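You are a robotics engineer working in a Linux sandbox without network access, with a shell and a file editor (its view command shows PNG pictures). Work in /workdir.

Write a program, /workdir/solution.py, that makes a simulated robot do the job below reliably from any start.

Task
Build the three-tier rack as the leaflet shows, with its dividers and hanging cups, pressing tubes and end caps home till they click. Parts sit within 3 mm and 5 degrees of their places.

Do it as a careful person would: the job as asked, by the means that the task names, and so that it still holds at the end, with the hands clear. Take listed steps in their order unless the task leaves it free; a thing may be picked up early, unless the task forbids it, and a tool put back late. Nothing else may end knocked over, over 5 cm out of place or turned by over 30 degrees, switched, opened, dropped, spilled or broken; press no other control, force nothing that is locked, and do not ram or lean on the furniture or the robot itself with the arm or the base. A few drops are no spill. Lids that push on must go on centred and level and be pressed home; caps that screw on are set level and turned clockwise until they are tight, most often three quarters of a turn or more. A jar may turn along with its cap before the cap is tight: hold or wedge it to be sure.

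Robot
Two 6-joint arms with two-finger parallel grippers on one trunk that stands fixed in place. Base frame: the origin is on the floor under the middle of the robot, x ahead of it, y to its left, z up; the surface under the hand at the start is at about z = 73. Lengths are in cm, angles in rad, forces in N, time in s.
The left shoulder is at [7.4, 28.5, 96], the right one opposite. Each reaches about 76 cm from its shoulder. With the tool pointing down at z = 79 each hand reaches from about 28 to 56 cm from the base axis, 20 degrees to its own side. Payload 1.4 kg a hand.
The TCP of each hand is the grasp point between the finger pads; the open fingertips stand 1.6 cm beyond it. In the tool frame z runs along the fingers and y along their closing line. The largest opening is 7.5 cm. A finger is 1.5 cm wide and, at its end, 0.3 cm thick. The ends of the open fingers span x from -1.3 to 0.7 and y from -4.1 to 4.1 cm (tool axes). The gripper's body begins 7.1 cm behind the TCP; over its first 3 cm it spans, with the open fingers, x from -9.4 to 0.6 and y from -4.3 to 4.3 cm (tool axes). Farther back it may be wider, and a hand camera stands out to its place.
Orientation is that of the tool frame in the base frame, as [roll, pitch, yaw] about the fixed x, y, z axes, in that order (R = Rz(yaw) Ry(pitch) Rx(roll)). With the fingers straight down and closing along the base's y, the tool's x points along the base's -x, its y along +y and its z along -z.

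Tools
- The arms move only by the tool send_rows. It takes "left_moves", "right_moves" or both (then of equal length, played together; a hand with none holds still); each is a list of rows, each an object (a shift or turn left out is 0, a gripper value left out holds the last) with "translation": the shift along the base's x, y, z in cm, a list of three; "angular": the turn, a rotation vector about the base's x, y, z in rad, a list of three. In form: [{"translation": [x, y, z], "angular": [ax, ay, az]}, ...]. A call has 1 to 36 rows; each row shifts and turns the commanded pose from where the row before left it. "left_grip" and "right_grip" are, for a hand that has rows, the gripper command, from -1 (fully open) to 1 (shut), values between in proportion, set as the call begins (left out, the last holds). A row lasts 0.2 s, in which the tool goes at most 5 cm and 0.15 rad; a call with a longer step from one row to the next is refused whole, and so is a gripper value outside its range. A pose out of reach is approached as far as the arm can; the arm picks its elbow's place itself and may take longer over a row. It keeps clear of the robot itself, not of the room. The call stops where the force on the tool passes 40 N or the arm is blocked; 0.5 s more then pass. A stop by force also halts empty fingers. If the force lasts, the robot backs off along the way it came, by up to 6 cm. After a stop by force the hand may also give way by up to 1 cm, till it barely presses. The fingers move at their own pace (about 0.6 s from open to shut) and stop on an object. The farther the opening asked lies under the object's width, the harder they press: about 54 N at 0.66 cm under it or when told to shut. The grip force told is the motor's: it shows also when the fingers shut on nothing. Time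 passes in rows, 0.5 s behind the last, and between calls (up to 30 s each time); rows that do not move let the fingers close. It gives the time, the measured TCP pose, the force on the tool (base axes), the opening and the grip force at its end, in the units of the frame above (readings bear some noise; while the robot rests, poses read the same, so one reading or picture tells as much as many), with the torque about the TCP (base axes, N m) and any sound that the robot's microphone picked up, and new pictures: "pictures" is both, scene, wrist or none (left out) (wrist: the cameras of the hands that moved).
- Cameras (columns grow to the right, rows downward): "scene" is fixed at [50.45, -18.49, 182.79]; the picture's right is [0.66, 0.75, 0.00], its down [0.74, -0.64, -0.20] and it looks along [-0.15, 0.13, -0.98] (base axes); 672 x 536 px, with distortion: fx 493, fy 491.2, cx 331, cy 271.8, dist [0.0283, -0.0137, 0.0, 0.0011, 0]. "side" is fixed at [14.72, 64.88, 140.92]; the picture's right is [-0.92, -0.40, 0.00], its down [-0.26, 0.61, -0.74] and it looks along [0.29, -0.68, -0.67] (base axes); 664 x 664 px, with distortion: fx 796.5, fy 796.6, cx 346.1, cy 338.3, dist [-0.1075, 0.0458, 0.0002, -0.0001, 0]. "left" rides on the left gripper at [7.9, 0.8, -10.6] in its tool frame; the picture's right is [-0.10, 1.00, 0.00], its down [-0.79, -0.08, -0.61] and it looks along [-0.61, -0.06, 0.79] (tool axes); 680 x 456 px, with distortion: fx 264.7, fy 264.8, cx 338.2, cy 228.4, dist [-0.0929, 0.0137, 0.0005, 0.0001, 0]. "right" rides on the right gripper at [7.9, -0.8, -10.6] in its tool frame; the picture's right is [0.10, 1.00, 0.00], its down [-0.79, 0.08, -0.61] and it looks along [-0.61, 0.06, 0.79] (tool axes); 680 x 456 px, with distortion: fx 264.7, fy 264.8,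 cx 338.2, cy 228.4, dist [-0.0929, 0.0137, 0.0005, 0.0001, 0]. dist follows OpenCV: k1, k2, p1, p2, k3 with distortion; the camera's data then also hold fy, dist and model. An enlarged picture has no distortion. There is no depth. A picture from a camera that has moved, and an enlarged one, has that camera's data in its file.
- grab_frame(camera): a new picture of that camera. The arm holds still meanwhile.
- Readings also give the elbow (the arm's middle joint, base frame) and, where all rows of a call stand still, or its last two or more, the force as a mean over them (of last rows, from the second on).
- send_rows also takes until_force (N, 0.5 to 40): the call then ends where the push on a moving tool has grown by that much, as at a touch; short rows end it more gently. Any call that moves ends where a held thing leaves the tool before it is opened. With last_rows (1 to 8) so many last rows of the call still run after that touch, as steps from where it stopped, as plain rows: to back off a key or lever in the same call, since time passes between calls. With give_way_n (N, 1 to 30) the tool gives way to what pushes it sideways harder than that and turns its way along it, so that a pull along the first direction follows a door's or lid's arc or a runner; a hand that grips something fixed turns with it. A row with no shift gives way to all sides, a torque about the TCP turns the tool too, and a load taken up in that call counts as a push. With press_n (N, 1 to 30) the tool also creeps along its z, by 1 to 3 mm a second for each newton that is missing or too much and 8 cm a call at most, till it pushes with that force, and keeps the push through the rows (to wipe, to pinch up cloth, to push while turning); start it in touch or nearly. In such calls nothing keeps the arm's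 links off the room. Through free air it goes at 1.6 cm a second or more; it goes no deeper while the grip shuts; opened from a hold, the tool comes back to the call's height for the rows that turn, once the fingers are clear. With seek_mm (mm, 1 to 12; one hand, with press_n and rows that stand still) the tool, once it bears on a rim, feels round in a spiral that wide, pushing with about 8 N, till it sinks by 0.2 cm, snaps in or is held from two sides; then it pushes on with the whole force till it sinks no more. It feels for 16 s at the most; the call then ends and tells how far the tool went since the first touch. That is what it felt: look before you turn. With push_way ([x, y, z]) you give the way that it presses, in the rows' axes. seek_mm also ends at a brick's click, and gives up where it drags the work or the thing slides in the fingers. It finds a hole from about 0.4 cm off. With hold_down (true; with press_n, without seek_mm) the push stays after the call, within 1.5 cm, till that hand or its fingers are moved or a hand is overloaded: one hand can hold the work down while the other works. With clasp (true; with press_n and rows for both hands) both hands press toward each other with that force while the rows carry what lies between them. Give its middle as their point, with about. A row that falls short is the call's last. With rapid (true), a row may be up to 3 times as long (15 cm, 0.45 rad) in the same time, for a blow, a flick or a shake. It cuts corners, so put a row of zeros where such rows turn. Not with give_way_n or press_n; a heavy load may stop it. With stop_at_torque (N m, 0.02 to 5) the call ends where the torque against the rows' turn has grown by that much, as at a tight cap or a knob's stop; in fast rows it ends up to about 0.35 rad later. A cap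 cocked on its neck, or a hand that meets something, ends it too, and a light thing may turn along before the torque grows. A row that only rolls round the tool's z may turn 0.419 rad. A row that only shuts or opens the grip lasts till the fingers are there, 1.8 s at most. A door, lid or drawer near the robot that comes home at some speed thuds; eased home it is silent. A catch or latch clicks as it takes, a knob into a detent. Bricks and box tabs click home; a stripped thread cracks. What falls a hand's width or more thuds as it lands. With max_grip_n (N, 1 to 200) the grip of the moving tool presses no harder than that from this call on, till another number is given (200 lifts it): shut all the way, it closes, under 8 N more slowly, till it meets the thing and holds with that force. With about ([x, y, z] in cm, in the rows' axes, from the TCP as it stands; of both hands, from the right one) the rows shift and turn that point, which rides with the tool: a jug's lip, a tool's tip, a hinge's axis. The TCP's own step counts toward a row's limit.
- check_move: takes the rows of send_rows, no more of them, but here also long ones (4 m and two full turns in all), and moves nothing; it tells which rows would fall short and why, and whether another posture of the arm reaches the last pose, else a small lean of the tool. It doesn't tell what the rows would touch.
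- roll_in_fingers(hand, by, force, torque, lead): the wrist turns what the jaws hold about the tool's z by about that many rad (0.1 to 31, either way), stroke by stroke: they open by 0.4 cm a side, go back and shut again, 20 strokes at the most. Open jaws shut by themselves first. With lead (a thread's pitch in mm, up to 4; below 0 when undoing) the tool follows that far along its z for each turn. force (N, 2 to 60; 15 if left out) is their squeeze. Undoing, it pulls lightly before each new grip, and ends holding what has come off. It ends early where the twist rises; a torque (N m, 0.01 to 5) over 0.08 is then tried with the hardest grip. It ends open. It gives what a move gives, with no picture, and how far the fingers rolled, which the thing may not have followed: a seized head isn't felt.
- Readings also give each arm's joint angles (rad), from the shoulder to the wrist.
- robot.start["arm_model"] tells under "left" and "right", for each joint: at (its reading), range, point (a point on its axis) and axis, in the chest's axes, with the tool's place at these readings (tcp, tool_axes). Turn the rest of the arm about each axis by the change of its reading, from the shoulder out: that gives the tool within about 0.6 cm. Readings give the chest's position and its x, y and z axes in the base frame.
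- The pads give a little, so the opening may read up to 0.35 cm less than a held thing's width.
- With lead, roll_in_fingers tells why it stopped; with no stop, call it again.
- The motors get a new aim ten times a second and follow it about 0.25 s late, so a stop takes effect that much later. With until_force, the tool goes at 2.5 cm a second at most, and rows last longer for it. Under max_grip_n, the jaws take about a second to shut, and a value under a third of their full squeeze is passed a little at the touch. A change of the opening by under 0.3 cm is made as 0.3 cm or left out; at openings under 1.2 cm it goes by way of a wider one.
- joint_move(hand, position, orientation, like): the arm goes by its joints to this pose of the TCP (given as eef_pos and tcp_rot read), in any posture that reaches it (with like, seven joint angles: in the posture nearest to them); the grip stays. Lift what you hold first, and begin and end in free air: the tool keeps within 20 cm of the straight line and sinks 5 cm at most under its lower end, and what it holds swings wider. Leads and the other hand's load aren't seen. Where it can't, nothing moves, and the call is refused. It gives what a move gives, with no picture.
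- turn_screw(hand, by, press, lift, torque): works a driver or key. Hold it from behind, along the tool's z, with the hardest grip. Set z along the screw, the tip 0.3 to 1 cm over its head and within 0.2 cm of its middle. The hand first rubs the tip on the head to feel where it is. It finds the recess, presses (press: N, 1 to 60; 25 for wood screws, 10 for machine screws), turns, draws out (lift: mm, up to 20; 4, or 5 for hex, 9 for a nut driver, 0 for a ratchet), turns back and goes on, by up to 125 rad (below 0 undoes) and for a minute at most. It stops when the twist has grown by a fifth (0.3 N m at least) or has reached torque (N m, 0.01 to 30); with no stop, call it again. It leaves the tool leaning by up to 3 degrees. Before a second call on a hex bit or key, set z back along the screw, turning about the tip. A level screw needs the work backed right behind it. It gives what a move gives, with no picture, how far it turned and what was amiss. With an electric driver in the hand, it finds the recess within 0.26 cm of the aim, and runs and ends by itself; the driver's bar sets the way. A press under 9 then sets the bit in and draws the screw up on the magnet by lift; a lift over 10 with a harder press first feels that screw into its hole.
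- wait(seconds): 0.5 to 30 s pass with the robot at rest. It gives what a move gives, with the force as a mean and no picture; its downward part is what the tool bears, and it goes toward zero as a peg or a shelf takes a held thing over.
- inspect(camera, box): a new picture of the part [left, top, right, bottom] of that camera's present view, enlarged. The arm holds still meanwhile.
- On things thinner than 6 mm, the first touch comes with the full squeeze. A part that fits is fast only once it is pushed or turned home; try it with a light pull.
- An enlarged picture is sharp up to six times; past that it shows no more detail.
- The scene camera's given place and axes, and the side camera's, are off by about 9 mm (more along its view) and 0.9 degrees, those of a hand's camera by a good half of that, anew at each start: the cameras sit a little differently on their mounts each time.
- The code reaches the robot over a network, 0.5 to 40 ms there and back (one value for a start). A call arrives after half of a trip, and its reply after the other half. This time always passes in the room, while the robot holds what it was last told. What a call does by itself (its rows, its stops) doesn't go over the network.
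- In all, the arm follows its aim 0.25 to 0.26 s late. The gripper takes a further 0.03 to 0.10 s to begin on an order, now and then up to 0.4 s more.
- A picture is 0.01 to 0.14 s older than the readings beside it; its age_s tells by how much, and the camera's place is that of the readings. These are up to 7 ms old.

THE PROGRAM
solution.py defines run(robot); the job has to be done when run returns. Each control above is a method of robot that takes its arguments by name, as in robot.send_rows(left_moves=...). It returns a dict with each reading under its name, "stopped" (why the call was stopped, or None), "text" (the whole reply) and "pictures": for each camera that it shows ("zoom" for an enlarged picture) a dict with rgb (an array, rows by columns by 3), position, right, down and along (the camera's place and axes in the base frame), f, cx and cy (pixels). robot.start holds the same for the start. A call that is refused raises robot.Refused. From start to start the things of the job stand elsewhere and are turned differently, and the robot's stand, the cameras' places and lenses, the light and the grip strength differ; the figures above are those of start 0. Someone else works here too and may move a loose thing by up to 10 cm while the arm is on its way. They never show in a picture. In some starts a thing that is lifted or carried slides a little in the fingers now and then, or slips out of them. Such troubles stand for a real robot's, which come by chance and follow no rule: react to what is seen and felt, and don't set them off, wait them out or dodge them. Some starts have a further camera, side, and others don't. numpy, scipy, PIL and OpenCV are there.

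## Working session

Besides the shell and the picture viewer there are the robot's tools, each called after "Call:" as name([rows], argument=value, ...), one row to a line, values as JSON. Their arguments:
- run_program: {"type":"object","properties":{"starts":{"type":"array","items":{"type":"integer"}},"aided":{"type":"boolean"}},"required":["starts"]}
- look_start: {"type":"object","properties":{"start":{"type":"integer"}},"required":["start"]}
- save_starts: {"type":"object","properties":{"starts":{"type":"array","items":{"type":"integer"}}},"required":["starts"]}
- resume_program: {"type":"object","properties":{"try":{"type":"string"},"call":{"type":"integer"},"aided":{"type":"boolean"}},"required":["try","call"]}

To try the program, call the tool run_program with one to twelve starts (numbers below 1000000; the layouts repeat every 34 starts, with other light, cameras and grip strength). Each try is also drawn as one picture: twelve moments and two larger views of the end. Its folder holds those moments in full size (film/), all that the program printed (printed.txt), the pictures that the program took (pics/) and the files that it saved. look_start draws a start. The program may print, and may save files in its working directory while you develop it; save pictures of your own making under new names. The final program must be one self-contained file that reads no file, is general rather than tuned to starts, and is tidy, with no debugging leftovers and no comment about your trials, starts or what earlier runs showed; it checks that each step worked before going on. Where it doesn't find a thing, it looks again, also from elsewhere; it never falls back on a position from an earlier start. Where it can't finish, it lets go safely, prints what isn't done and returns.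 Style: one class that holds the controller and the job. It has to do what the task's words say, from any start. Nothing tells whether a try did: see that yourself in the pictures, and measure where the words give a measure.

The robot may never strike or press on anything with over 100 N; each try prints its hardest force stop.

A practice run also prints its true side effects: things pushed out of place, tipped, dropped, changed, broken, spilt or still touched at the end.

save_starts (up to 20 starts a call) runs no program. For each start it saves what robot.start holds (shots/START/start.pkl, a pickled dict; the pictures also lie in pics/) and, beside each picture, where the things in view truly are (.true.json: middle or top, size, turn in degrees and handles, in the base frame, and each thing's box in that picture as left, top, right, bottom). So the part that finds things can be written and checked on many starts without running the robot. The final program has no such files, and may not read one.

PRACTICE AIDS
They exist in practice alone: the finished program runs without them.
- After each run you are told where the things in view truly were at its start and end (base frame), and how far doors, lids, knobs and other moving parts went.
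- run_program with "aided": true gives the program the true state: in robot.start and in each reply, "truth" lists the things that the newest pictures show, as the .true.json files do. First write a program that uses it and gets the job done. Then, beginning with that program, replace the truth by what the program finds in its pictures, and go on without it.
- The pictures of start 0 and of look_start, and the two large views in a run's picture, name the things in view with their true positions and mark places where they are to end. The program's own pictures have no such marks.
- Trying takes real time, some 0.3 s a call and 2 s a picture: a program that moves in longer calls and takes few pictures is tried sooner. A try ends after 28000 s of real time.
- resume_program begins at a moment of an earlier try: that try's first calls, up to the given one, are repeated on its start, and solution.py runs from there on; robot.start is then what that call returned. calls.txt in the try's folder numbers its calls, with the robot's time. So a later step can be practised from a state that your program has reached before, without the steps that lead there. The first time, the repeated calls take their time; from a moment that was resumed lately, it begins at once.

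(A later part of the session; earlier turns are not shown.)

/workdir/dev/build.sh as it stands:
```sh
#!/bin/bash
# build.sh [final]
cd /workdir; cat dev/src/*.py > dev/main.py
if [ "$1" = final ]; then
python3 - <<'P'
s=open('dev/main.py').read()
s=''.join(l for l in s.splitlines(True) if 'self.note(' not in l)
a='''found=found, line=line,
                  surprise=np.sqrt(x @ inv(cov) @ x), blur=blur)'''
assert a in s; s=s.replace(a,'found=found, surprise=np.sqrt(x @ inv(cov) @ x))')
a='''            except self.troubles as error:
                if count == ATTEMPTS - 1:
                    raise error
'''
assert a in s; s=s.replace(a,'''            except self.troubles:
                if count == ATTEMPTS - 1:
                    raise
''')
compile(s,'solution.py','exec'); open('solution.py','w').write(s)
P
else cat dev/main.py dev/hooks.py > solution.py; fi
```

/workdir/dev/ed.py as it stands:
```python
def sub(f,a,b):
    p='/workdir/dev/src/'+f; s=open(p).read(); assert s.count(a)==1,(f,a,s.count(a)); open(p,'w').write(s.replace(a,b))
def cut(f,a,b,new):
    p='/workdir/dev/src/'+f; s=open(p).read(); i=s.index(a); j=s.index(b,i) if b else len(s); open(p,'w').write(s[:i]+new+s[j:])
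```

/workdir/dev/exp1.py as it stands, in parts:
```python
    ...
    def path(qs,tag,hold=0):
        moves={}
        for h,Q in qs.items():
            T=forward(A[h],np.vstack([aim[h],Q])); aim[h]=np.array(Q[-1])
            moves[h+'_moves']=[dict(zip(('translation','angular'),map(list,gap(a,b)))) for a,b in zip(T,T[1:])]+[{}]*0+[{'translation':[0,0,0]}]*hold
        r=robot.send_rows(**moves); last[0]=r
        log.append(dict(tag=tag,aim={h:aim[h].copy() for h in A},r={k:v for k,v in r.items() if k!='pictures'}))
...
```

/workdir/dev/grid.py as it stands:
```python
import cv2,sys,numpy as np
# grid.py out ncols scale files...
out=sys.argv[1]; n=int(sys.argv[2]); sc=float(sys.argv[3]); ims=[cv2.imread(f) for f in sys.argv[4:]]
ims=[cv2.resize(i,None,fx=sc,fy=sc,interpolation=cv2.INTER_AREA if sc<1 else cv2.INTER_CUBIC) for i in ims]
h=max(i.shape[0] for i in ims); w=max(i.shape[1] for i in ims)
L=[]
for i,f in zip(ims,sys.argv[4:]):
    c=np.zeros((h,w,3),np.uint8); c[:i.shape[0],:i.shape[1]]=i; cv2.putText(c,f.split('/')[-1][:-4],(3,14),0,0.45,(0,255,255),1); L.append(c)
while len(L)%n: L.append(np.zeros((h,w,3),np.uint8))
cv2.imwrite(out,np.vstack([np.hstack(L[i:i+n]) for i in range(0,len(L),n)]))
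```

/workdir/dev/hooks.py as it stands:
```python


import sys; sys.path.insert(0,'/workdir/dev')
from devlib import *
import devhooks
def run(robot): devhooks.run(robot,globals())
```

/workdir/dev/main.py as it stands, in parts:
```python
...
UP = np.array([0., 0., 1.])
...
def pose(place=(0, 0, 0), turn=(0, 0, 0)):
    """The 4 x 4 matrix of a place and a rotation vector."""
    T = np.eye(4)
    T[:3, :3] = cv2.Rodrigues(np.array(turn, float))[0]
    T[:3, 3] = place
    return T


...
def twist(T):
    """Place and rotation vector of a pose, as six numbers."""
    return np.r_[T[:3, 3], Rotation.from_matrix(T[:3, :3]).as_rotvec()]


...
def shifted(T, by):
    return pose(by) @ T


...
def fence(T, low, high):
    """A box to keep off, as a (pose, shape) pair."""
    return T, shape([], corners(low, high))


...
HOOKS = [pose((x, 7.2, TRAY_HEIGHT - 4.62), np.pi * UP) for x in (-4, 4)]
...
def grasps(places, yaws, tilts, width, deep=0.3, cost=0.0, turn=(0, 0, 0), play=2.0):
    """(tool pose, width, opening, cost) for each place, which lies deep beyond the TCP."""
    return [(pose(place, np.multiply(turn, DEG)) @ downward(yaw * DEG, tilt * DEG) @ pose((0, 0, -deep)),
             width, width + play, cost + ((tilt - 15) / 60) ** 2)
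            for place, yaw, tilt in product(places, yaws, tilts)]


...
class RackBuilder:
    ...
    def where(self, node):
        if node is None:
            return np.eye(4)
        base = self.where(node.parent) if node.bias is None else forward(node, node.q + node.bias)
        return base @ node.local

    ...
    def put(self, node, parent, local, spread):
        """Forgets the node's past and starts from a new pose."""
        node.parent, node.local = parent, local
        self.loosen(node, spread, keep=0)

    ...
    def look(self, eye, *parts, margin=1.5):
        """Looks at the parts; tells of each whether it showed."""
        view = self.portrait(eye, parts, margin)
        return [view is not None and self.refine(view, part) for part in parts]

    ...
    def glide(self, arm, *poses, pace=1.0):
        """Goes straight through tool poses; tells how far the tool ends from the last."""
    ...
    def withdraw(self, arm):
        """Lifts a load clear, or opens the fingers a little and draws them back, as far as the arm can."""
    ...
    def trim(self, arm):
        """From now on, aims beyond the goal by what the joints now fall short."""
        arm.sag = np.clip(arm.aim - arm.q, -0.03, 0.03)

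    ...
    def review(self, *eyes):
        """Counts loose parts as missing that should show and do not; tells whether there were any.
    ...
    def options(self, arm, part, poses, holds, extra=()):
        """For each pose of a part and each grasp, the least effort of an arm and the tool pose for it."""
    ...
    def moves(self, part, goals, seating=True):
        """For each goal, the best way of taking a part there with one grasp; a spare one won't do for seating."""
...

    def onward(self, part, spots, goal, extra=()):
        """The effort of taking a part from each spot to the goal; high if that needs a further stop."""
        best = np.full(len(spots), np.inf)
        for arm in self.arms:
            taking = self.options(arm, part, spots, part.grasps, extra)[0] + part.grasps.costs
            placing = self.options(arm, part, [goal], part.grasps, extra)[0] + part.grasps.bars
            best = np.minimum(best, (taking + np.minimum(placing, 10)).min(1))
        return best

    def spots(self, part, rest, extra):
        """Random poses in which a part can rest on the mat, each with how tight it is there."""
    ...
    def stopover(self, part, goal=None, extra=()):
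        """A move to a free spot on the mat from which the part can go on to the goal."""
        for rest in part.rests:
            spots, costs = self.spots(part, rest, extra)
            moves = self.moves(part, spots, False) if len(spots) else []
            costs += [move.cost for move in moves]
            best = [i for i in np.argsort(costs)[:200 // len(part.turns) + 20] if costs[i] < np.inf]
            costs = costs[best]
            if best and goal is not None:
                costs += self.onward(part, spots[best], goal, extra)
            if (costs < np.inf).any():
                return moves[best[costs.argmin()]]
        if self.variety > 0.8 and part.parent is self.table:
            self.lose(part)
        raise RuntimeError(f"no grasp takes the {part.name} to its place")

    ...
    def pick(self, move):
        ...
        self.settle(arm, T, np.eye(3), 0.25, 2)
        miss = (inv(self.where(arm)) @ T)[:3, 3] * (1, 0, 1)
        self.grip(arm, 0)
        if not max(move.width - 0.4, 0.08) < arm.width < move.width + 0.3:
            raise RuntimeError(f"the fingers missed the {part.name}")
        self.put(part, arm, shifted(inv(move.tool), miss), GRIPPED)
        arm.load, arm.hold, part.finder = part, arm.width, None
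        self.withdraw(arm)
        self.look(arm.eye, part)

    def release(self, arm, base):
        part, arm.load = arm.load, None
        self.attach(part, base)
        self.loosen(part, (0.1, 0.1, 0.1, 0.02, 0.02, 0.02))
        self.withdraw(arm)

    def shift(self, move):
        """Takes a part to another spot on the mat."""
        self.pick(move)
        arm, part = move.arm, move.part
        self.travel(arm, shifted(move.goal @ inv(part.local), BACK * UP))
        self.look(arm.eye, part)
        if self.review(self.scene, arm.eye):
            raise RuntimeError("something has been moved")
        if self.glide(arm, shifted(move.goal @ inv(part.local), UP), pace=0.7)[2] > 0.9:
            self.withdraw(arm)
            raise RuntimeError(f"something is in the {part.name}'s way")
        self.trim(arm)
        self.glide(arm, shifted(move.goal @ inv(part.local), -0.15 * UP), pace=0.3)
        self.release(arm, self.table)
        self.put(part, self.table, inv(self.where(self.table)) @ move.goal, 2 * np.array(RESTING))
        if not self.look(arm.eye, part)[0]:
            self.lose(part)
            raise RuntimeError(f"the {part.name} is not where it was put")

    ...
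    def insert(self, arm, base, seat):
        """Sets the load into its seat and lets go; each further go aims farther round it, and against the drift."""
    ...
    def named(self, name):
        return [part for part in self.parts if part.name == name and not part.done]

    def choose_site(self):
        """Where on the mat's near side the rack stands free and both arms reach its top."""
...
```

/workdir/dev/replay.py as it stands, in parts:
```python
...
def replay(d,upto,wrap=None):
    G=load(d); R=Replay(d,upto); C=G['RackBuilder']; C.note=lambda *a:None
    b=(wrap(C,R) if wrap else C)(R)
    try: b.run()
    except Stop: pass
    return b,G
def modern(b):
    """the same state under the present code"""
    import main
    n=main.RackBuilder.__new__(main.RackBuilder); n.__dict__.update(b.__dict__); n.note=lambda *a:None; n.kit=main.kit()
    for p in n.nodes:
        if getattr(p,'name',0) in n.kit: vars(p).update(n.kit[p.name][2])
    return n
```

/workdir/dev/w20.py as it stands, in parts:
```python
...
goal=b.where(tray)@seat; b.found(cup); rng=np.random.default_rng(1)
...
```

```bash
cd /workdir; for s in 212 214 215 216; do echo == $s; grep -E "TROUBLE|PICK|SURVEY|GONE|EARLY" runs/033_start$s/log.txt | cut -c1-170; done; echo; grep -E "TROUBLE|PICK|SURVEY|GONE|EARLY|glide|locate (cup|cream)" runs/033_start220/log.txt | cut -c1-170
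```

```text
== 212
  61    57 SURVEY missing []
  61    57 PICK cup left [27.408 -3.022 78.439] z [-0.     0.002 -1.   ] strain 0.0 cost 1.448 w 0.25 to [52.162 19.35  73.543 -0.     0.    -0.437]
  87    88 PICK cup left [32.438 13.731 77.305] z [-0.168  0.043 -0.985] strain 0.0 cost 0.476 w 5.0 to [37.126 21.738 73.51  -0.     0.    -0.664]
 111   115 PICK cap right [ 47.15  -13.293  75.667] z [ 0.154  0.209 -0.966] strain 0.0 cost 5.493 w 2.1 to [28.445 15.509 74.551  1.782 -0.703  1.782]
 135   152 PICK cream tray right [44.657 -3.081 76.51 ] z [ 0.174 -0.003 -0.985] strain 0.0 cost 0.252 w 0.25 to [34.    -1.48  73.543 -0.    -0.    -1.571]
 157   175 EARLY done []
== 214
  51    55 SURVEY missing []
  51    55 PICK cup left [30.159  9.694 77.299] z [-0.003 -0.    -1.   ] strain 0.12 cost 0.426 w 5.0 to [39.488 18.133 73.5    0.     0.    -1.412]
  75    91 PICK cup left [31.048 19.32  77.289] z [-0.065 -0.162 -0.985] strain 0.0 cost 0.128 w 5.0 to [31.456 16.227 73.494  0.     0.    -1.455]
  95   118 PICK cream tray left [51.646 18.609 76.488] z [ 0.173  0.014 -0.985] strain 0.0 cost 0.265 w 0.25 to [34.    -1.074 73.5   -0.     0.     1.571]
 116   138 EARLY done []
== 215
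  66    60 SURVEY missing []
  66    60 PICK cup right [ 45.312 -17.9    77.304] z [ 0.008 -0.174 -0.985] strain 0.0 cost 0.373 w 5.0 to [ 25.839 -18.657  73.509   0.     -0.     -1.548]
  89    87 PICK cup right [33.422 -8.612 77.369] z [ 0.163 -0.06  -0.985] strain 0.0 cost 0.14 w 5.0 to [ 32.472 -17.606  73.574   0.      0.     -1.569]
 108   106 PICK cream tray left [48.267  5.964 76.58 ] z [ 0.168 -0.037 -0.985] strain 0.0 cost 0.279 w 0.25 to [34.    -0.781 73.509 -0.     0.     1.571]
 130   135 EARLY done []
== 216
  46    48 SURVEY missing []
  46    48 PICK cup right [25.83  10.667 77.815] z [-0.117  0.325 -0.939] strain 0.0 cost 0.628 w 0.25 to [ 48.456 -13.959  73.544   0.     -0.     -0.535]
  71    81 PICK cup left [27.876 -2.366 77.323] z [-0.168  0.043 -0.985] strain 0.0 cost 1.348 w 5.0 to [48.767 12.53  73.528 -0.     0.    -0.845]
  94   117 PICK cap right [ 43.992 -20.189  75.531] z [-0.039 -0.17  -0.985] strain 0.0 cost 2.692 w 2.1 to [ 24.981 -41.507  74.546  -0.187   1.563   0.187]
 117   146 PICK cream tray right [37.576  7.128 76.452] z [ 0.108  0.133 -0.985] strain 0.0 cost 0.248 w 0.25 to [34.    -0.689 73.544 -0.     0.     1.571]
 140   180 EARLY done []

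  11     8 locate cream tray [55.146 10.548 75.328] 0.926 0.911 [1.781 0.547 0.526 0.364]
  12     8 locate cup [37.888  8.841 75.943] 0.923 0.676 [1.557 0.839 0.778 0.597]
  13     8 locate cup [38.939 -9.553 75.943] 0.893 0.621 [1.482 1.025 1.488 1.011]
  50    52 SURVEY missing []
  50    52 PICK cup right [38.289  8.081 77.228] z [-0.147  0.097 -0.984] strain 0.001 cost 0.798 w 5.0 to [ 53.343 -12.788  73.435   0.     -0.     -1.534]
  56    66   glide right miss [ 0.316 -0.025  0.46 ] F [-0. -1.  1.] dq [ 4.  5.  7. -5. -6.  3.]
  58    68   glide right miss [ 0.007 -0.179 -0.059] F [ 2.  1. -1.] dq [  2.   1.  12. -12.  -6.   4.]
  60    71   glide right miss [-0.047 -0.214 -0.569] F [ 1. -0. -1.] dq [  2. -11.  -2.   1.  -1.   2.]
  64    78 TROUBLE RuntimeError('the right arm was stopped (stopped in row 27 (right hand): the held thing left the tool; the commanded pose is now the measured one)')
  71    85 locate cup [ 45.929 -10.202  75.809] 0.736 0.249 [0.33  0.395 0.293 0.415 0.958 0.52  0.553 0.525 0.457 0.503 0.352 0.353 0.422 0.547 0.405 0.431 0.463 0.658 0
  71    85 PICK cup right [ 38.59  -10.467  77.169] z [-0.033  0.342 -0.939] strain 0.0 cost 0.365 w 5.0 to [ 54.595 -14.716  73.389  -0.     -0.     -1.67 ]
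  77    98   glide right miss [ 0.215 -0.045  0.327] F [0. 1. 1.] dq [ 3.  9.  1. -1. -2.  1.]
  79   100   glide right miss [-0.021 -0.107 -0.034] F [-1.  0.  1.] dq [ 1.  7.  7. -8. -3. -0.]
  81   103   glide right miss [-0.081 -0.114 -0.193] F [ 0.  1. -1.] dq [ 2. -7.  2. -5.  0.  0.]
  89   112   glide right miss [ 0.062 -0.012  0.299] F [1. 0. 0.] dq [ 3.  5.  4. -6.  7.  4.]
  90   114   glide right miss [ 0.095 -0.058  0.016] F [ 0. -0.  1.] dq [  3.   1.  12. -12.   1.   2.]
  92   117   glide right miss [ 0.012 -0.155 -0.246] F [ 1.  0. -0.] dq [  4. -12.  13. -11.   4.   5.]
  93   117 PICK cup right [ 45.027 -11.338  76.349] z [ 0.512  0.318 -0.798] strain 0.0 cost 3.436 w 5.0 to [63.222 -6.042 75.063  1.523 -0.452 -0.452]
  97   122   glide right miss [ 0.009 -0.231  0.053] F [-3. -3.  1.] dq [ 2.  4. -3. -1. -7. -1.]
  99   124   glide right miss [ 0.08   0.04  -0.052] F [-2. -1.  1.] dq [ 1.  3.  1. -2. -6.  0.]
 101   127   glide right miss [-0.153 -0.226 -0.312] F [-0.  0. -1.] dq [ 3. -5. -4. -1.  0.  2.]
 108   133   glide right miss [ 0.08  -0.088  0.298] F [ 0. -1. -0.] dq [ 1.  5.  2. -4. -4. -2.]
 109   135   glide right miss [-0.045 -0.044 -0.059] F [-10.  -2.   2.] dq [ 1.  7. -4. -1. -6. -0.]
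 111   138   glide right miss [ 0.056  0.059 -0.257] F [ 2. -0. -0.] dq [-2. -9.  7. -1. -5. -2.]
 112   138 PICK cream tray left [46.521 10.558 76.368] z [-0.025 -0.342 -0.939] strain 0.0 cost 0.319 w 0.25 to [38.045 -1.205 73.389 -0.    -0.    -1.571]
 117   149   glide left miss [0.025 0.261 0.069] F [-0.  0.  1.] dq [  4.  -1.   5. -12.  -5.   9.]
 119   150   glide left miss [0.028 0.08  0.31 ] F [-0.  0.  1.] dq [ 2.  7.  2. -8. -4. 14.]
 120   151   glide left miss [-0.013 -0.056  0.086] F [-1.  1.  1.] dq [ 1.  7.  4. -9. -3. 12.]
 122   154   glide left miss [-0.869  0.478 -0.868] F [-0.  1. -2.] dq [  2. -15. -10. -17.   0.   2.]
 131   170   glide left miss [-0.19  -0.078 -0.083] F [-0.  0. -0.] dq [ 2. -1.  0. -1. 16.  2.]
 132   172   glide left miss [0.018 0.014 0.68 ] F [ 0. -1.  1.] dq [ 3. 16. -5. -8. 20.  3.]
 134   175   glide left miss [-0.106  0.141 -0.425] F [ 0. -1. -0.] dq [  2.  -4. -10.   8.   7.   4.]
 135   175 PICK cup right [60.906 -9.989 76.301] z [ 0.329  0.503 -0.799] strain 0.0 cost 3.585 w 5.0 to [57.487 -5.014 75.014  1.545 -0.332 -0.332]
 141   192   glide right miss [-0.02  -0.125  0.144] F [-2. -0.  1.] dq [  3.  10. -15.  10.   1.  -2.]
 143   193   glide right miss [-0.029 -0.037 -0.039] F [-2. -0.  1.] dq [  1.  13. -21.  16.   0.  -3.]
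 145   197   glide right miss [-0.177 -0.167 -0.58 ] F [ 2.  0. -1.] dq [ 2. -8. -4.  1.  0.  0.]
 151   201   glide right miss [ 0.097 -0.059  1.819] F [-1. -2.  5.] dq [  3.  36.   8. -36.   3.  -4.]
 152   203   glide right miss [-0.143 -0.216 -0.686] F [ 1.  0. -1.] dq [ 3. -9. -8.  6.  0.  1.]
 152   203 TROUBLE RuntimeError("something is in the cup's way")
 153   203 PICK cup right [55.639 -9.309 82.569] z [ 0.246  0.533 -0.809] strain 0.0 cost 0.12 w 4.91 to [61.091 -2.125 75.026  1.14  -1.311 -1.311]
 159   210   glide right miss [ 0.256 -0.114  1.755] F [2. 2. 5.] dq [ -0.  26.  15. -30. -14.  12.]
 160   212   glide right miss [-0.216 -0.157 -0.782] F [-1. -0. -0.] dq [  0.  -6. -17.  12.   0.   4.]
 160   212 TROUBLE RuntimeError("something is in the cup's way")
 162   212 PICK cup right [56.718 -1.775 82.428] z [ 0.585 -0.098 -0.805] strain 0.0 cost 0.113 w 4.91 to [60.231 -2.68  75.013  1.162 -1.279 -1.279]
 168   216   glide right miss [0.005 0.032 1.737] F [-2. -0.  5.] dq [ -4.  30.  11. -37. -11.   3.]
 169   218   glide right miss [-0.143 -0.103 -0.741] F [-2. -1. -2.] dq [  0. -11.  -6.   6.   0.   0.]
 169   218 TROUBLE RuntimeError("something is in the cup's way")
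 171   218 PICK cup right [55.69  -2.375 82.522] z [ 0.583 -0.073 -0.81 ] strain 0.0 cost 0.106 w 4.91 to [54.711 -4.621 75.017  0.974 -1.519 -1.519]
 177   224   glide right miss [0.153 0.052 1.737] F [-1.  1.  6.] dq [ -3.  28.  17. -36. -12.  11.]
 178   225   glide right miss [-0.165 -0.135 -0.542] F [-0. -0. -1.] dq [  0. -11.   1.  -4.   0.   0.]
 178   225 TROUBLE RuntimeError("something is in the cup's way")
 178   225 PICK cup right [50.709 -2.883 82.626] z [ 0.531 -0.26  -0.806] strain 0.0 cost 0.101 w 4.91 to [54.883  0.428 75.013  1.319 -1.02  -1.02 ]
 184   231   glide right miss [ 0.077 -0.009  1.709] F [-3. -1.  6.] dq [ -0.  36.   6. -34.  -1.  10.]
 185   233   glide right miss [-0.209 -0.213 -0.686] F [ 0.  0. -1.] dq [  0.  -8. -11.   8.  -1.   5.]
 187   233 PICK cup right [50.563 -0.923 82.509] z [ 0.568  0.138 -0.811] strain 0.0 cost 0.1 w 4.91 to [52.893 -3.829 75.023  0.863 -1.636 -1.636]
 193   240   glide right miss [ 0.302 -0.193  1.838] F [1. 1. 6.] dq [  2.  29.  15. -34. -15.  10.]
 194   242   glide right miss [-0.252 -0.285 -0.652] F [-0.  0. -1.] dq [  1.  -0. -25.  15.   0.   3.]
 194   242 TROUBLE RuntimeError("something is in the cup's way")
 194   242 PICK cup right [49.318 -1.84  82.625] z [ 0.486 -0.348 -0.802] strain 0.0 cost 0.095 w 4.91 to [52.156 10.219 75.021  1.26  -1.127 -1.127]
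 200   247   glide right miss [ 0.214 -0.181  1.937] F [0. 1. 7.] dq [  2.  35.   8. -35.  -8.   9.]
 201   249   glide right miss [-0.118 -0.372 -0.716] F [ 0. -1. -1.] dq [  3.  -1. -24.  15.   2.   7.]
 203   249 PICK cup right [47.897  9.164 82.658] z [ 0.585  0.051 -0.809] strain 0.0 cost 0.095 w 4.91 to [55.594 -3.219 75.021  1.071 -1.403 -1.403]
 209   254   glide right miss [ 0.112 -0.029  1.812] F [-2.  1.  7.] dq [ -2.  36.   4. -28.  -8.  15.]
 210   256   glide right miss [-0.084 -0.293 -0.612] F [ 0.  1. -2.] dq [  4.  -5. -15.  13.   3.   7.]
 210   256 TROUBLE RuntimeError("something is in the cup's way")
 210   256 PICK cup right [51.389 -2.395 82.637] z [ 0.569 -0.163 -0.806] strain 0.0 cost 0.091 w 4.91 to [54.229 -5.29  75.021  0.863 -1.635 -1.635]
 216   261   glide right miss [ 0.101 -0.186  1.782] F [-0.  1.  7.] dq [  0.  36.  -0. -25. -10.  18.]
 217   263   glide right miss [-0.139 -0.244 -0.705] F [ 0.  1. -1.] dq [  2.  -5. -19.  15.   0.   3.]
 219   263 PICK cup right [50.564 -3.258 82.514] z [ 0.486 -0.343 -0.804] strain 0.0 cost 0.091 w 4.91 to [55.399  2.139 75.02   1.177 -1.258 -1.258]
 225   269   glide right miss [ 0.222 -0.352  1.84 ] F [-1.  0.  6.] dq [  4.  39.  -1. -28.  -8.  11.]
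 226   271   glide right miss [-0.091 -0.266 -0.747] F [ 0.  0. -1.] dq [  3. -10.  -7.   6.   2.   4.]
 226   271 TROUBLE RuntimeError("something is in the cup's way")
 226   271 PICK cup right [51.155  1.801 82.528] z [ 0.585 -0.056 -0.809] strain 0.0 cost 0.091 w 4.91 to [52.616 -4.828 75.019  0.873 -1.626 -1.626]
 232   276   glide right miss [0.165 0.013 1.879] F [-0.  0.  6.] dq [  1.  36.   8. -29.  -1.  17.]
 233   278   glide right miss [-0.095 -0.278 -0.6  ] F [-1.  0. -1.] dq [  3.  -7. -10.   7.   0.   2.]
 237   289   glide right miss [-0.057 -0.137 -0.42 ] F [ 2.  0. -1.] dq [ 3. -7. -3.  2.  4.  2.]
```

```bash
cd /workdir && awk '$1>=66 && $1<=152' runs/033_start220/log.txt | grep -E "fit.* cup" | awk '$1!=71 && $1!=72' | cut -c1-130 | head -60; python3 dev/grid.py /tmp/g.png 4 0.5 runs/033_start220/ov/{0071,0096,0102,0105,0112,0140,0142,0146,0149,0156,0165,0174}.jpg 2>&1 | tail -1; ls runs/033_start220/ov | awk -F. '$1>65 && $1<176' | tr '\n' ' '
```

```text
  67    78    fit scene cup n 410 q 0.89 s 1.1 blur 1.0 [ 0.26  -0.147 -1.194  0.002  0.003  0.001]
  76    97    fit right cup n 392 q 0.88 s 1.6 blur 7.7 [-0.125  0.396 -0.213  0.006 -0.001  0.   ]
  78    98    fit right cup n 391 q 0.78 s 1.0 blur 4.7 [-0.029  0.185 -0.123  0.005 -0.    -0.001]
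  78    98    fitW right cup n 391 q 0.81 s 0.8 blur 24.1 [-0.032  0.189 -0.125  0.005 -0.001 -0.003]
  78    98    fitW right cup n 391 q 0.80 s 0.5 blur 26.3 [-0.134  0.198 -0.13   0.006  0.024  0.013]
  82   103    fit right cup n 353 q 0.69 s 0.6 blur 8.0 [ 0.009 -0.046 -0.04   0.009 -0.003  0.003]
  82   103    fitW right cup n 353 q 0.69 s 0.4 blur 17.5 [ 0.009 -0.045 -0.04   0.009 -0.003  0.003]
  85   109    fit right cup n 373 q 0.73 s 1.2 blur 3.5 [-0.03  -0.013  0.006 -0.     0.002  0.001]
  85   109    fitW right cup n 353 q 0.71 s 0.9 blur 16.0 [-0.038 -0.008  0.003 -0.     0.003 -0.   ]
  88   109    fit scene cup n 435 q 0.78 s 0.8 blur 1.0 [ 0.011 -0.039  0.001  0.003  0.     0.   ]
  88   109    fitW scene cup n 435 q 0.77 s 0.5 blur 20.9 [ 0.019 -0.055  0.008  0.004 -0.001  0.   ]
  88   109    fitW scene cup n 435 q 0.77 s 0.1 blur 16.5 [ 0.024 -0.075 -0.007  0.01  -0.    -0.   ]
  93   117    fit right cup n 392 q 0.76 s 1.4 blur 14.2 [-0.085  0.099 -0.313 -0.006 -0.003 -0.007]
  93   117    fitW right cup n 392 q 0.77 s 1.3 blur 28.3 [-0.084  0.098 -0.313 -0.006 -0.004 -0.009]
  93   117    fitW right cup n 408 q 0.82 s 0.7 blur 29.1 [ 0.011  0.127 -0.341 -0.007 -0.032 -0.032]
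  96   120    fit right cup n 399 q 0.75 s 1.7 blur 7.2 [ 0.089 -0.089  0.172 -0.013  0.003  0.   ]
  96   120    fitW right cup n 399 q 0.75 s 1.4 blur 24.3 [ 0.088 -0.086  0.184 -0.014  0.004 -0.   ]
  96   120    fitW right cup n 399 q 0.73 s 0.4 blur 27.7 [ 0.089 -0.085  0.208 -0.016  0.004 -0.001]
  98   122    fit right cup n 398 q 0.71 s 0.7 blur 4.9 [-0.009  0.006  0.148 -0.002 -0.002 -0.001]
  98   122    fitW right cup n 398 q 0.71 s 0.3 blur 23.0 [-0.008  0.006  0.151 -0.002 -0.002 -0.001]
  98   122    fitW right cup n 398 q 0.71 s 0.2 blur 27.6 [-0.008  0.006  0.157 -0.003 -0.002 -0.001]
 102   127    fit right cup n 370 q 0.80 s 0.8 blur 7.7 [-0.027 -0.099 -0.043  0.012  0.    -0.001]
 105   130    fit right cup n 370 q 0.82 s 0.3 blur 3.4 [-0.    -0.014 -0.049  0.001 -0.001  0.   ]
 112   138    fit right cup n 360 q 0.73 s 0.9 blur 13.4 [ 0.114 -0.093  0.161 -0.005 -0.002 -0.002]
 112   138    fitW right cup n 360 q 0.73 s 0.7 blur 26.8 [ 0.115 -0.092  0.166 -0.005 -0.002 -0.002]
 112   138    fitW right cup n 360 q 0.73 s 0.3 blur 30.1 [ 0.113 -0.093  0.17  -0.006 -0.002 -0.004]
 140   190    fit right cup n 360 q 0.76 s 1.1 blur 8.1 [-0.145 -0.151 -0.041 -0.005  0.002 -0.002]
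 140   190    fitW right cup n 360 q 0.76 s 0.8 blur 24.5 [-0.147 -0.154 -0.044 -0.005  0.002 -0.002]
 142   192    fit right cup n 344 q 0.80 s 1.0 blur 4.7 [-0.102 -0.003 -0.057  0.003 -0.005  0.001]
 146   197    fit right cup n 370 q 0.77 s 1.3 blur 7.7 [-0.054 -0.119 -0.067  0.018  0.006 -0.005]
 146   197    fitW right cup n 370 q 0.77 s 1.0 blur 16.9 [-0.056 -0.119 -0.067  0.018  0.007 -0.005]
 149   198    fit right cup n 370 q 0.28 s 0.9 blur 3.4 [ 0.007 -0.026  0.115  0.004  0.     0.002]
 149   198    fitW right cup n 367 q 0.34 s 2.9 blur 15.1 [-0.006 -1.598 -0.596 -0.22   0.     0.001]
0066.jpg 0067.jpg 0071.jpg 0076.jpg 0078.jpg 0082.jpg 0085.jpg 0086.jpg 0087.jpg 0088.jpg 0093.jpg 0096.jpg 0098.jpg 0102.jpg 0105.jpg 0106.jpg 0107.jpg 0112.jpg 0116.jpg 0118.jpg 0123.jpg 0128.jpg 0129.jpg 0130.jpg 0135.jpg 0140.jpg 0142.jpg 0146.jpg 0149.jpg 0150.jpg 0153.jpg 0156.jpg 0157.jpg 0158.jpg 0161.jpg 0162.jpg 0165.jpg 0166.jpg 0167.jpg 0170.jpg 0171.jpg 0174.jpg 0175.jpg 
```

```bash
cd /workdir && python3 dev/grid.py /tmp/g.png 4 0.5 runs/033_start220/ov/{0071,0096,0102,0105,0112,0140,0142,0146,0149,0153,0156,0165}.jpg
```

```text
(no output)
```

View /tmp/g.png

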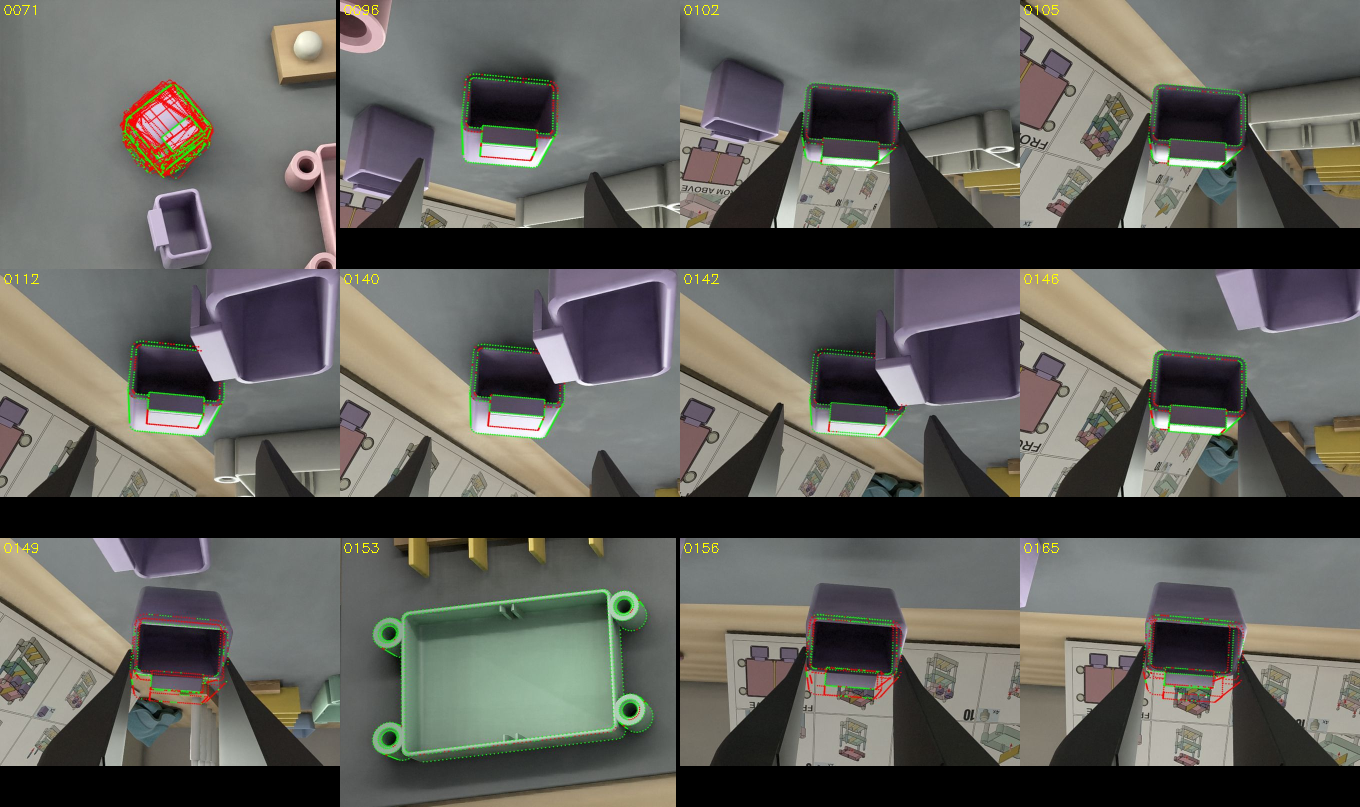

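```bash
cd /workdir && cat dev/w20.py
```

```text
import sys,pickle,time,os; sys.path.insert(0,'/workdir/dev')
from replay import *
import main as M
b,G=replay('/workdir/runs/030_start203',880)
import types
def conv(o,seen):
    pass
b=modern(b)
cup,=b.missing; tray=[p for p in b.parts if p.name=='pink tray'][0]
tray.shape=[p for p in b.nodes if p is tray][0].shape
seat=(M.pose(turn=np.pi*M.UP*(b.where(tray)[0,1]>0))@M.HOOKS); seat=[s for s in seat if not b.occupant(tray,s)][0]
goal=b.where(tray)@seat; b.found(cup); rng=np.random.default_rng(1)
for a in b.arms: a.load=None
def shift(m):
    b.put(m.part,b.table,np.linalg.inv(b.where(b.table))@m.goal,M.RESTING); steps.append('%s%.1f>%d'%(m.arm.name[0],m.cost,np.argmax([r[2,:3]@m.goal[2,:3] for r in cup.rests])))
b.shift=shift
for k in map(int,sys.argv[1:]):
  for n in range(7):
    spots,c=b.spots(cup,cup.rests[k],()); T=spots[rng.integers(len(spots))]
    b.put(cup,b.table,np.linalg.inv(b.where(b.table))@T,M.RESTING); steps=[]; t=time.time(); b.variety=.29
    for v in (.29,.57,.86,1.14,1.43):
      b.variety=v
      if cup in b.missing: b.found(cup)
      try: m=b.fetch('cup',goal); steps.append('OK %.1f'%m.cost); break
      except RuntimeError as e: steps.append('F')
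    print(k,T[:2,3],steps,'%.0fs'%(time.time()-t),flush=True)
```

```bash
cd /workdir && sed -i 's/b.found(cup)/b.found(cup,b.scene)/g' dev/w20.py && (python3 dev/w20.py 1 2 > /tmp/a1.txt & python3 dev/w20.py 4 5 > /tmp/a2.txt; wait; cat /tmp/a1.txt /tmp/a2.txt | cut -c1-150)
```

```text
1 [36.94 24.94] ['l4.5>1', 'l2.2>0', 'OK 1.5'] 1s
1 [57.45  3.82] ['l2.9>0', 'OK 1.5'] 0s
1 [49.55 -0.06] ['F', 'F', 'F', 'F', 'F'] 1s
1 [54.11 20.67] ['l5.6>1', 'l2.3>0', 'OK 1.3'] 1s
1 [57.91 17.65] ['F', 'F', 'F', 'F', 'F'] 1s
1 [37.   20.32] ['l4.6>1', 'l2.4>0', 'OK 1.5'] 1s
1 [53.66 16.94] ['l5.0>0', 'OK 1.3'] 0s
2 [41.04 32.72] ['l5.6>2', 'l2.5>0', 'OK 0.8'] 1s
2 [45.2  18.01] ['l9.7>2', 'l2.8>0', 'OK 0.7'] 1s
2 [ 32.65 -29.31] ['r4.2>2', 'r2.3>0', 'OK 1.1'] 1s
2 [41.44 17.4 ] ['F', 'F', 'F', 'F', 'F'] 1s
2 [56.82  8.67] ['F', 'F', 'F', 'F', 'F'] 1s
2 [ 41.93 -17.56] ['r6.4>2', 'r3.5>0', 'OK 1.3'] 1s
2 [58.6 13.8] ['F', 'F', 'F', 'F', 'F'] 1s
4 [41.4  21.39] ['l0.9>0', 'OK 0.8'] 0s
4 [39.02 24.92] ['l5.5>4', 'OK 0.9'] 1s
4 [ 37.51 -24.11] ['OK 2.1'] 0s
4 [ 42.41 -15.43] ['OK 2.5'] 0s
4 [39.8 32.5] ['OK 1.9'] 0s
4 [54.9  -7.06] ['F', 'F', 'r7.4>4', 'OK 1.2'] 1s
4 [37.33 26.22] ['OK 2.3'] 0s
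5 [ 35.01 -17.35] ['r7.2>5', 'r7.0>5', 'r7.0>5', 'F', 'r7.1>1', 'l2.7>0', 'OK 1.6'] 2s
5 [41.86 20.88] ['l6.8>1', 'l4.4>1', 'l2.4>0', 'F', 'OK 1.7'] 1s
5 [47.61  4.64] ['F', 'F', 'F', 'F', 'F'] 1s
5 [41.58 16.33] ['l6.7>1', 'r4.0>0', 'OK 1.4'] 0s
5 [ 38.46 -22.04] ['r6.6>2', 'l4.2>2', 'l2.3>0', 'F', 'OK 0.7'] 1s
5 [36.79 41.22] ['l9.4>3', 'l4.1>3', 'l2.4>0', 'F', 'OK 1.0'] 1s
5 [55.31  7.72] ['l7.7>2', 'l3.2>0', 'OK 0.9'] 1s
```

```bash
cd /workdir && cat > /tmp/e3.py <<'P'
import sys; sys.path.insert(0,'/workdir/dev')
from ed import *
sub('g_job.py','''    def onward(self, part, spots, goal, extra=()):
        """The effort of taking a part from each spot to the goal; high if that needs a further stop."""
''','''    def onward(self, part, spots, goals, bars, extra):
        """The effort of taking a part from each spot to any of the goals; high if that needs a further stop."""
''')
sub('g_job.py',"""            placing = self.options(arm, part, [goal], part.grasps, extra)[0] + part.grasps.bars
""","""            placing = self.options(arm, part, goals, part.grasps, extra)[0].min(0) + bars
""")
sub('g_job.py','''        """A move to a free spot on the mat from which the part can go on to the goal."""
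        for rest in part.rests:
''','''        """A move to a free spot on the mat from which the part can go on to the goal, or at least be set up."""
        goals, bars = [] if goal is None else [goal], part.grasps.bars
        for rest in part.rests:
''')
sub('g_job.py',"""            if best and goal is not None:
                costs += self.onward(part, spots[best], goal, extra)
            if (costs < np.inf).any():
                return moves[best[costs.argmin()]]
""","""            if best and len(goals):
                costs += self.onward(part, spots[best], goals, bars, extra)
            if (costs < np.inf).any():
                return moves[best[costs.argmin()]]
            if np.ndim(bars):
                goals, bars = spots[:60], 0
""")
sub('g_job.py',"""        self.look(arm.eye, part)
        if self.review(self.scene, arm.eye):
            raise RuntimeError("something has been moved")
        if self.glide(arm, shifted(move.goal @ inv(part.local), UP), pace=0.7)[2] > 0.9:
            self.withdraw(arm)
            raise RuntimeError(f"something is in the {part.name}'s way")
        self.trim(arm)
        self.glide(arm, shifted(move.goal @ inv(part.local), -0.15 * UP), pace=0.3)
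""","""        steady, = self.look(arm.eye, part)
        if self.review(self.scene, arm.eye):
            raise RuntimeError("something has been moved")
        if self.glide(arm, shifted(move.goal @ inv(part.local), UP), pace=0.7)[2] < 0.9:
            self.trim(arm)
            self.glide(arm, shifted(move.goal @ inv(part.local), -0.15 * UP), pace=0.3)
        elif steady:
            self.withdraw(arm)
            raise RuntimeError(f"something is in the {part.name}'s way")
""")
sub('g_job.py','''        """Takes a part to another spot on the mat."""''','''        """Takes a part to another spot on the mat; one that has turned in the fingers is let go where it touches."""''')
P
python3 /tmp/e3.py && dev/build.sh && (python3 dev/w20.py 1 2 > /tmp/a1.txt & python3 dev/w20.py 4 5 > /tmp/a2.txt; wait; cat /tmp/a1.txt /tmp/a2.txt | cut -c1-150)
cat > /tmp/t1.py <<'P'
import sys; sys.path.insert(0,'/workdir/dev')
from replay import *
import main as M
b,G=replay('/workdir/runs/033_start220',94)
b=modern(b); b.hints={}
cups=b.named('cup'); cup=[c for c in cups if b.where(c)[2,2]<.9][0]
site=b.choose_site(); rack=[M.fence(site,(-11,-6.4,0),(11,6.4,3*M.TRAY_HEIGHT+18.5))]; top=site@M.pose((0,0,2*M.TRAY_HEIGHT+17.5))
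for k in range(3):
    m=b.stopover(cup,top@M.HOOKS[0],rack); print(m.arm.name,m.cost,M.twist(m.goal),m.goal[2,2])
    b.put(cup,b.table,np.linalg.inv(b.where(b.table))@m.goal,M.RESTING)
P
python3 /tmp/t1.py
```

```text
1 [36.94 24.94] ['l4.5>1', 'l2.2>0', 'OK 1.5'] 1s
1 [57.45  3.82] ['l2.9>0', 'OK 1.5'] 0s
1 [49.55 -0.06] ['F', 'F', 'F', 'F', 'F'] 1s
1 [54.11 20.67] ['l5.6>1', 'l2.3>0', 'OK 1.3'] 1s
1 [57.91 17.65] ['F', 'F', 'F', 'F', 'F'] 1s
1 [37.   20.32] ['l4.6>1', 'l2.4>0', 'OK 1.5'] 1s
1 [53.66 16.94] ['l5.0>0', 'OK 1.3'] 0s
2 [41.04 32.72] ['l5.6>2', 'l2.5>0', 'OK 0.8'] 1s
2 [45.2  18.01] ['l9.7>2', 'l2.8>0', 'OK 0.7'] 1s
2 [ 32.65 -29.31] ['r4.2>2', 'r2.3>0', 'OK 1.1'] 1s
2 [41.44 17.4 ] ['F', 'F', 'F', 'F', 'F'] 1s
2 [56.82  8.67] ['F', 'F', 'F', 'F', 'F'] 1s
2 [ 41.93 -17.56] ['r6.4>2', 'r3.5>0', 'OK 1.3'] 1s
2 [58.6 13.8] ['F', 'F', 'F', 'F', 'F'] 1s
4 [41.4  21.39] ['l0.9>0', 'OK 0.8'] 0s
4 [39.02 24.92] ['l5.5>4', 'OK 0.9'] 1s
4 [ 37.51 -24.11] ['OK 2.1'] 0s
4 [ 42.41 -15.43] ['OK 2.5'] 0s
4 [39.8 32.5] ['OK 1.9'] 0s
4 [54.9  -7.06] ['F', 'F', 'r7.4>4', 'OK 1.2'] 1s
4 [37.33 26.22] ['OK 2.3'] 0s
5 [ 35.01 -17.35] ['r7.2>5', 'r7.0>5', 'r7.0>5', 'F', 'r7.1>1', 'l2.7>0', 'OK 1.6'] 3s
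5 [41.86 20.88] ['l6.8>1', 'l4.4>1', 'l2.4>0', 'F', 'OK 1.7'] 2s
5 [47.61  4.64] ['F', 'F', 'F', 'F', 'F'] 1s
5 [41.58 16.33] ['l8.5>1', 'r2.8>0', 'OK 1.4'] 1s
5 [ 38.46 -22.04] ['r8.7>2', 'r2.2>0', 'OK 1.2'] 1s
5 [54.7  4.7] ['F', 'F', 'F', 'F', 'F'] 1s
5 [53.17  2.04] ['l8.1>2', 'r2.6>0', 'OK 1.3'] 1s
right 3.5786875189192653 [58.03 -5.04 75.06  1.56 -0.17 -0.17] 1.910276818842121e-17
right 4.673140457300244 [57.16 -4.09 75.06  1.57 -0.   -0.  ] 1.910276818842121e-17
right 4.413049920461006 [55.24 -4.51 75.06  1.57 -0.   -0.  ] -2.6101112126760685e-19
```

```bash
cd /workdir && cat dev/mode.txt && ls bak && wc -l dev/src/*.py && cat dev/build.sh && cat dev/sounds.py | head -30
```

```text
early base
src_018
src_020
src_021
src_023
src_024
src_024b
src_025
src_029
src_031
  259 dev/src/a_geom.py
  258 dev/src/b_vis.py
   93 dev/src/c_arm.py
  118 dev/src/d_parts.py
  461 dev/src/e_core.py
  245 dev/src/f_find.py
  504 dev/src/g_job.py
 1938 total
#!/bin/bash
# build.sh [final]
cd /workdir; cat dev/src/*.py > dev/main.py
if [ "$1" = final ]; then
python3 - <<'P'
s=open('dev/main.py').read()
s=''.join(l for l in s.splitlines(True) if 'self.note(' not in l)
a='''found=found, line=line,
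                  surprise=np.sqrt(x @ inv(cov) @ x), blur=blur)'''
assert a in s; s=s.replace(a,'found=found, surprise=np.sqrt(x @ inv(cov) @ x))')
a='''            except self.troubles as error:
                if count == ATTEMPTS - 1:
                    raise error
'''
assert a in s; s=s.replace(a,'''            except self.troubles:
                if count == ATTEMPTS - 1:
                    raise
''')
compile(s,'solution.py','exec'); open('solution.py','w').write(s)
P
else cat dev/main.py dev/hooks.py > solution.py; fi
import pickle,glob,sys,collections
for d in sorted(sum((glob.glob(f'runs/{r}_*') for r in sys.argv[1:]),[])):
    start,log=pickle.load(open(d+'/replies.pkl','rb')); c=collections.Counter(); o=[]
    for n,(nm,k,r) in enumerate(log,1):
        if r.get('heard'):
            c[r['heard']]+=1
            if r['heard']!='snap': o.append(f"{n}:{r['heard']}")
        if r.get('stopped'): o.append(f"{n}:{r['stopped'][8:75]}")
        if nm=='check_move' and 'short' in r['text']: o.append(f"{n}:chk")
    print(d[5:],c['snap'],*o[:7])
```

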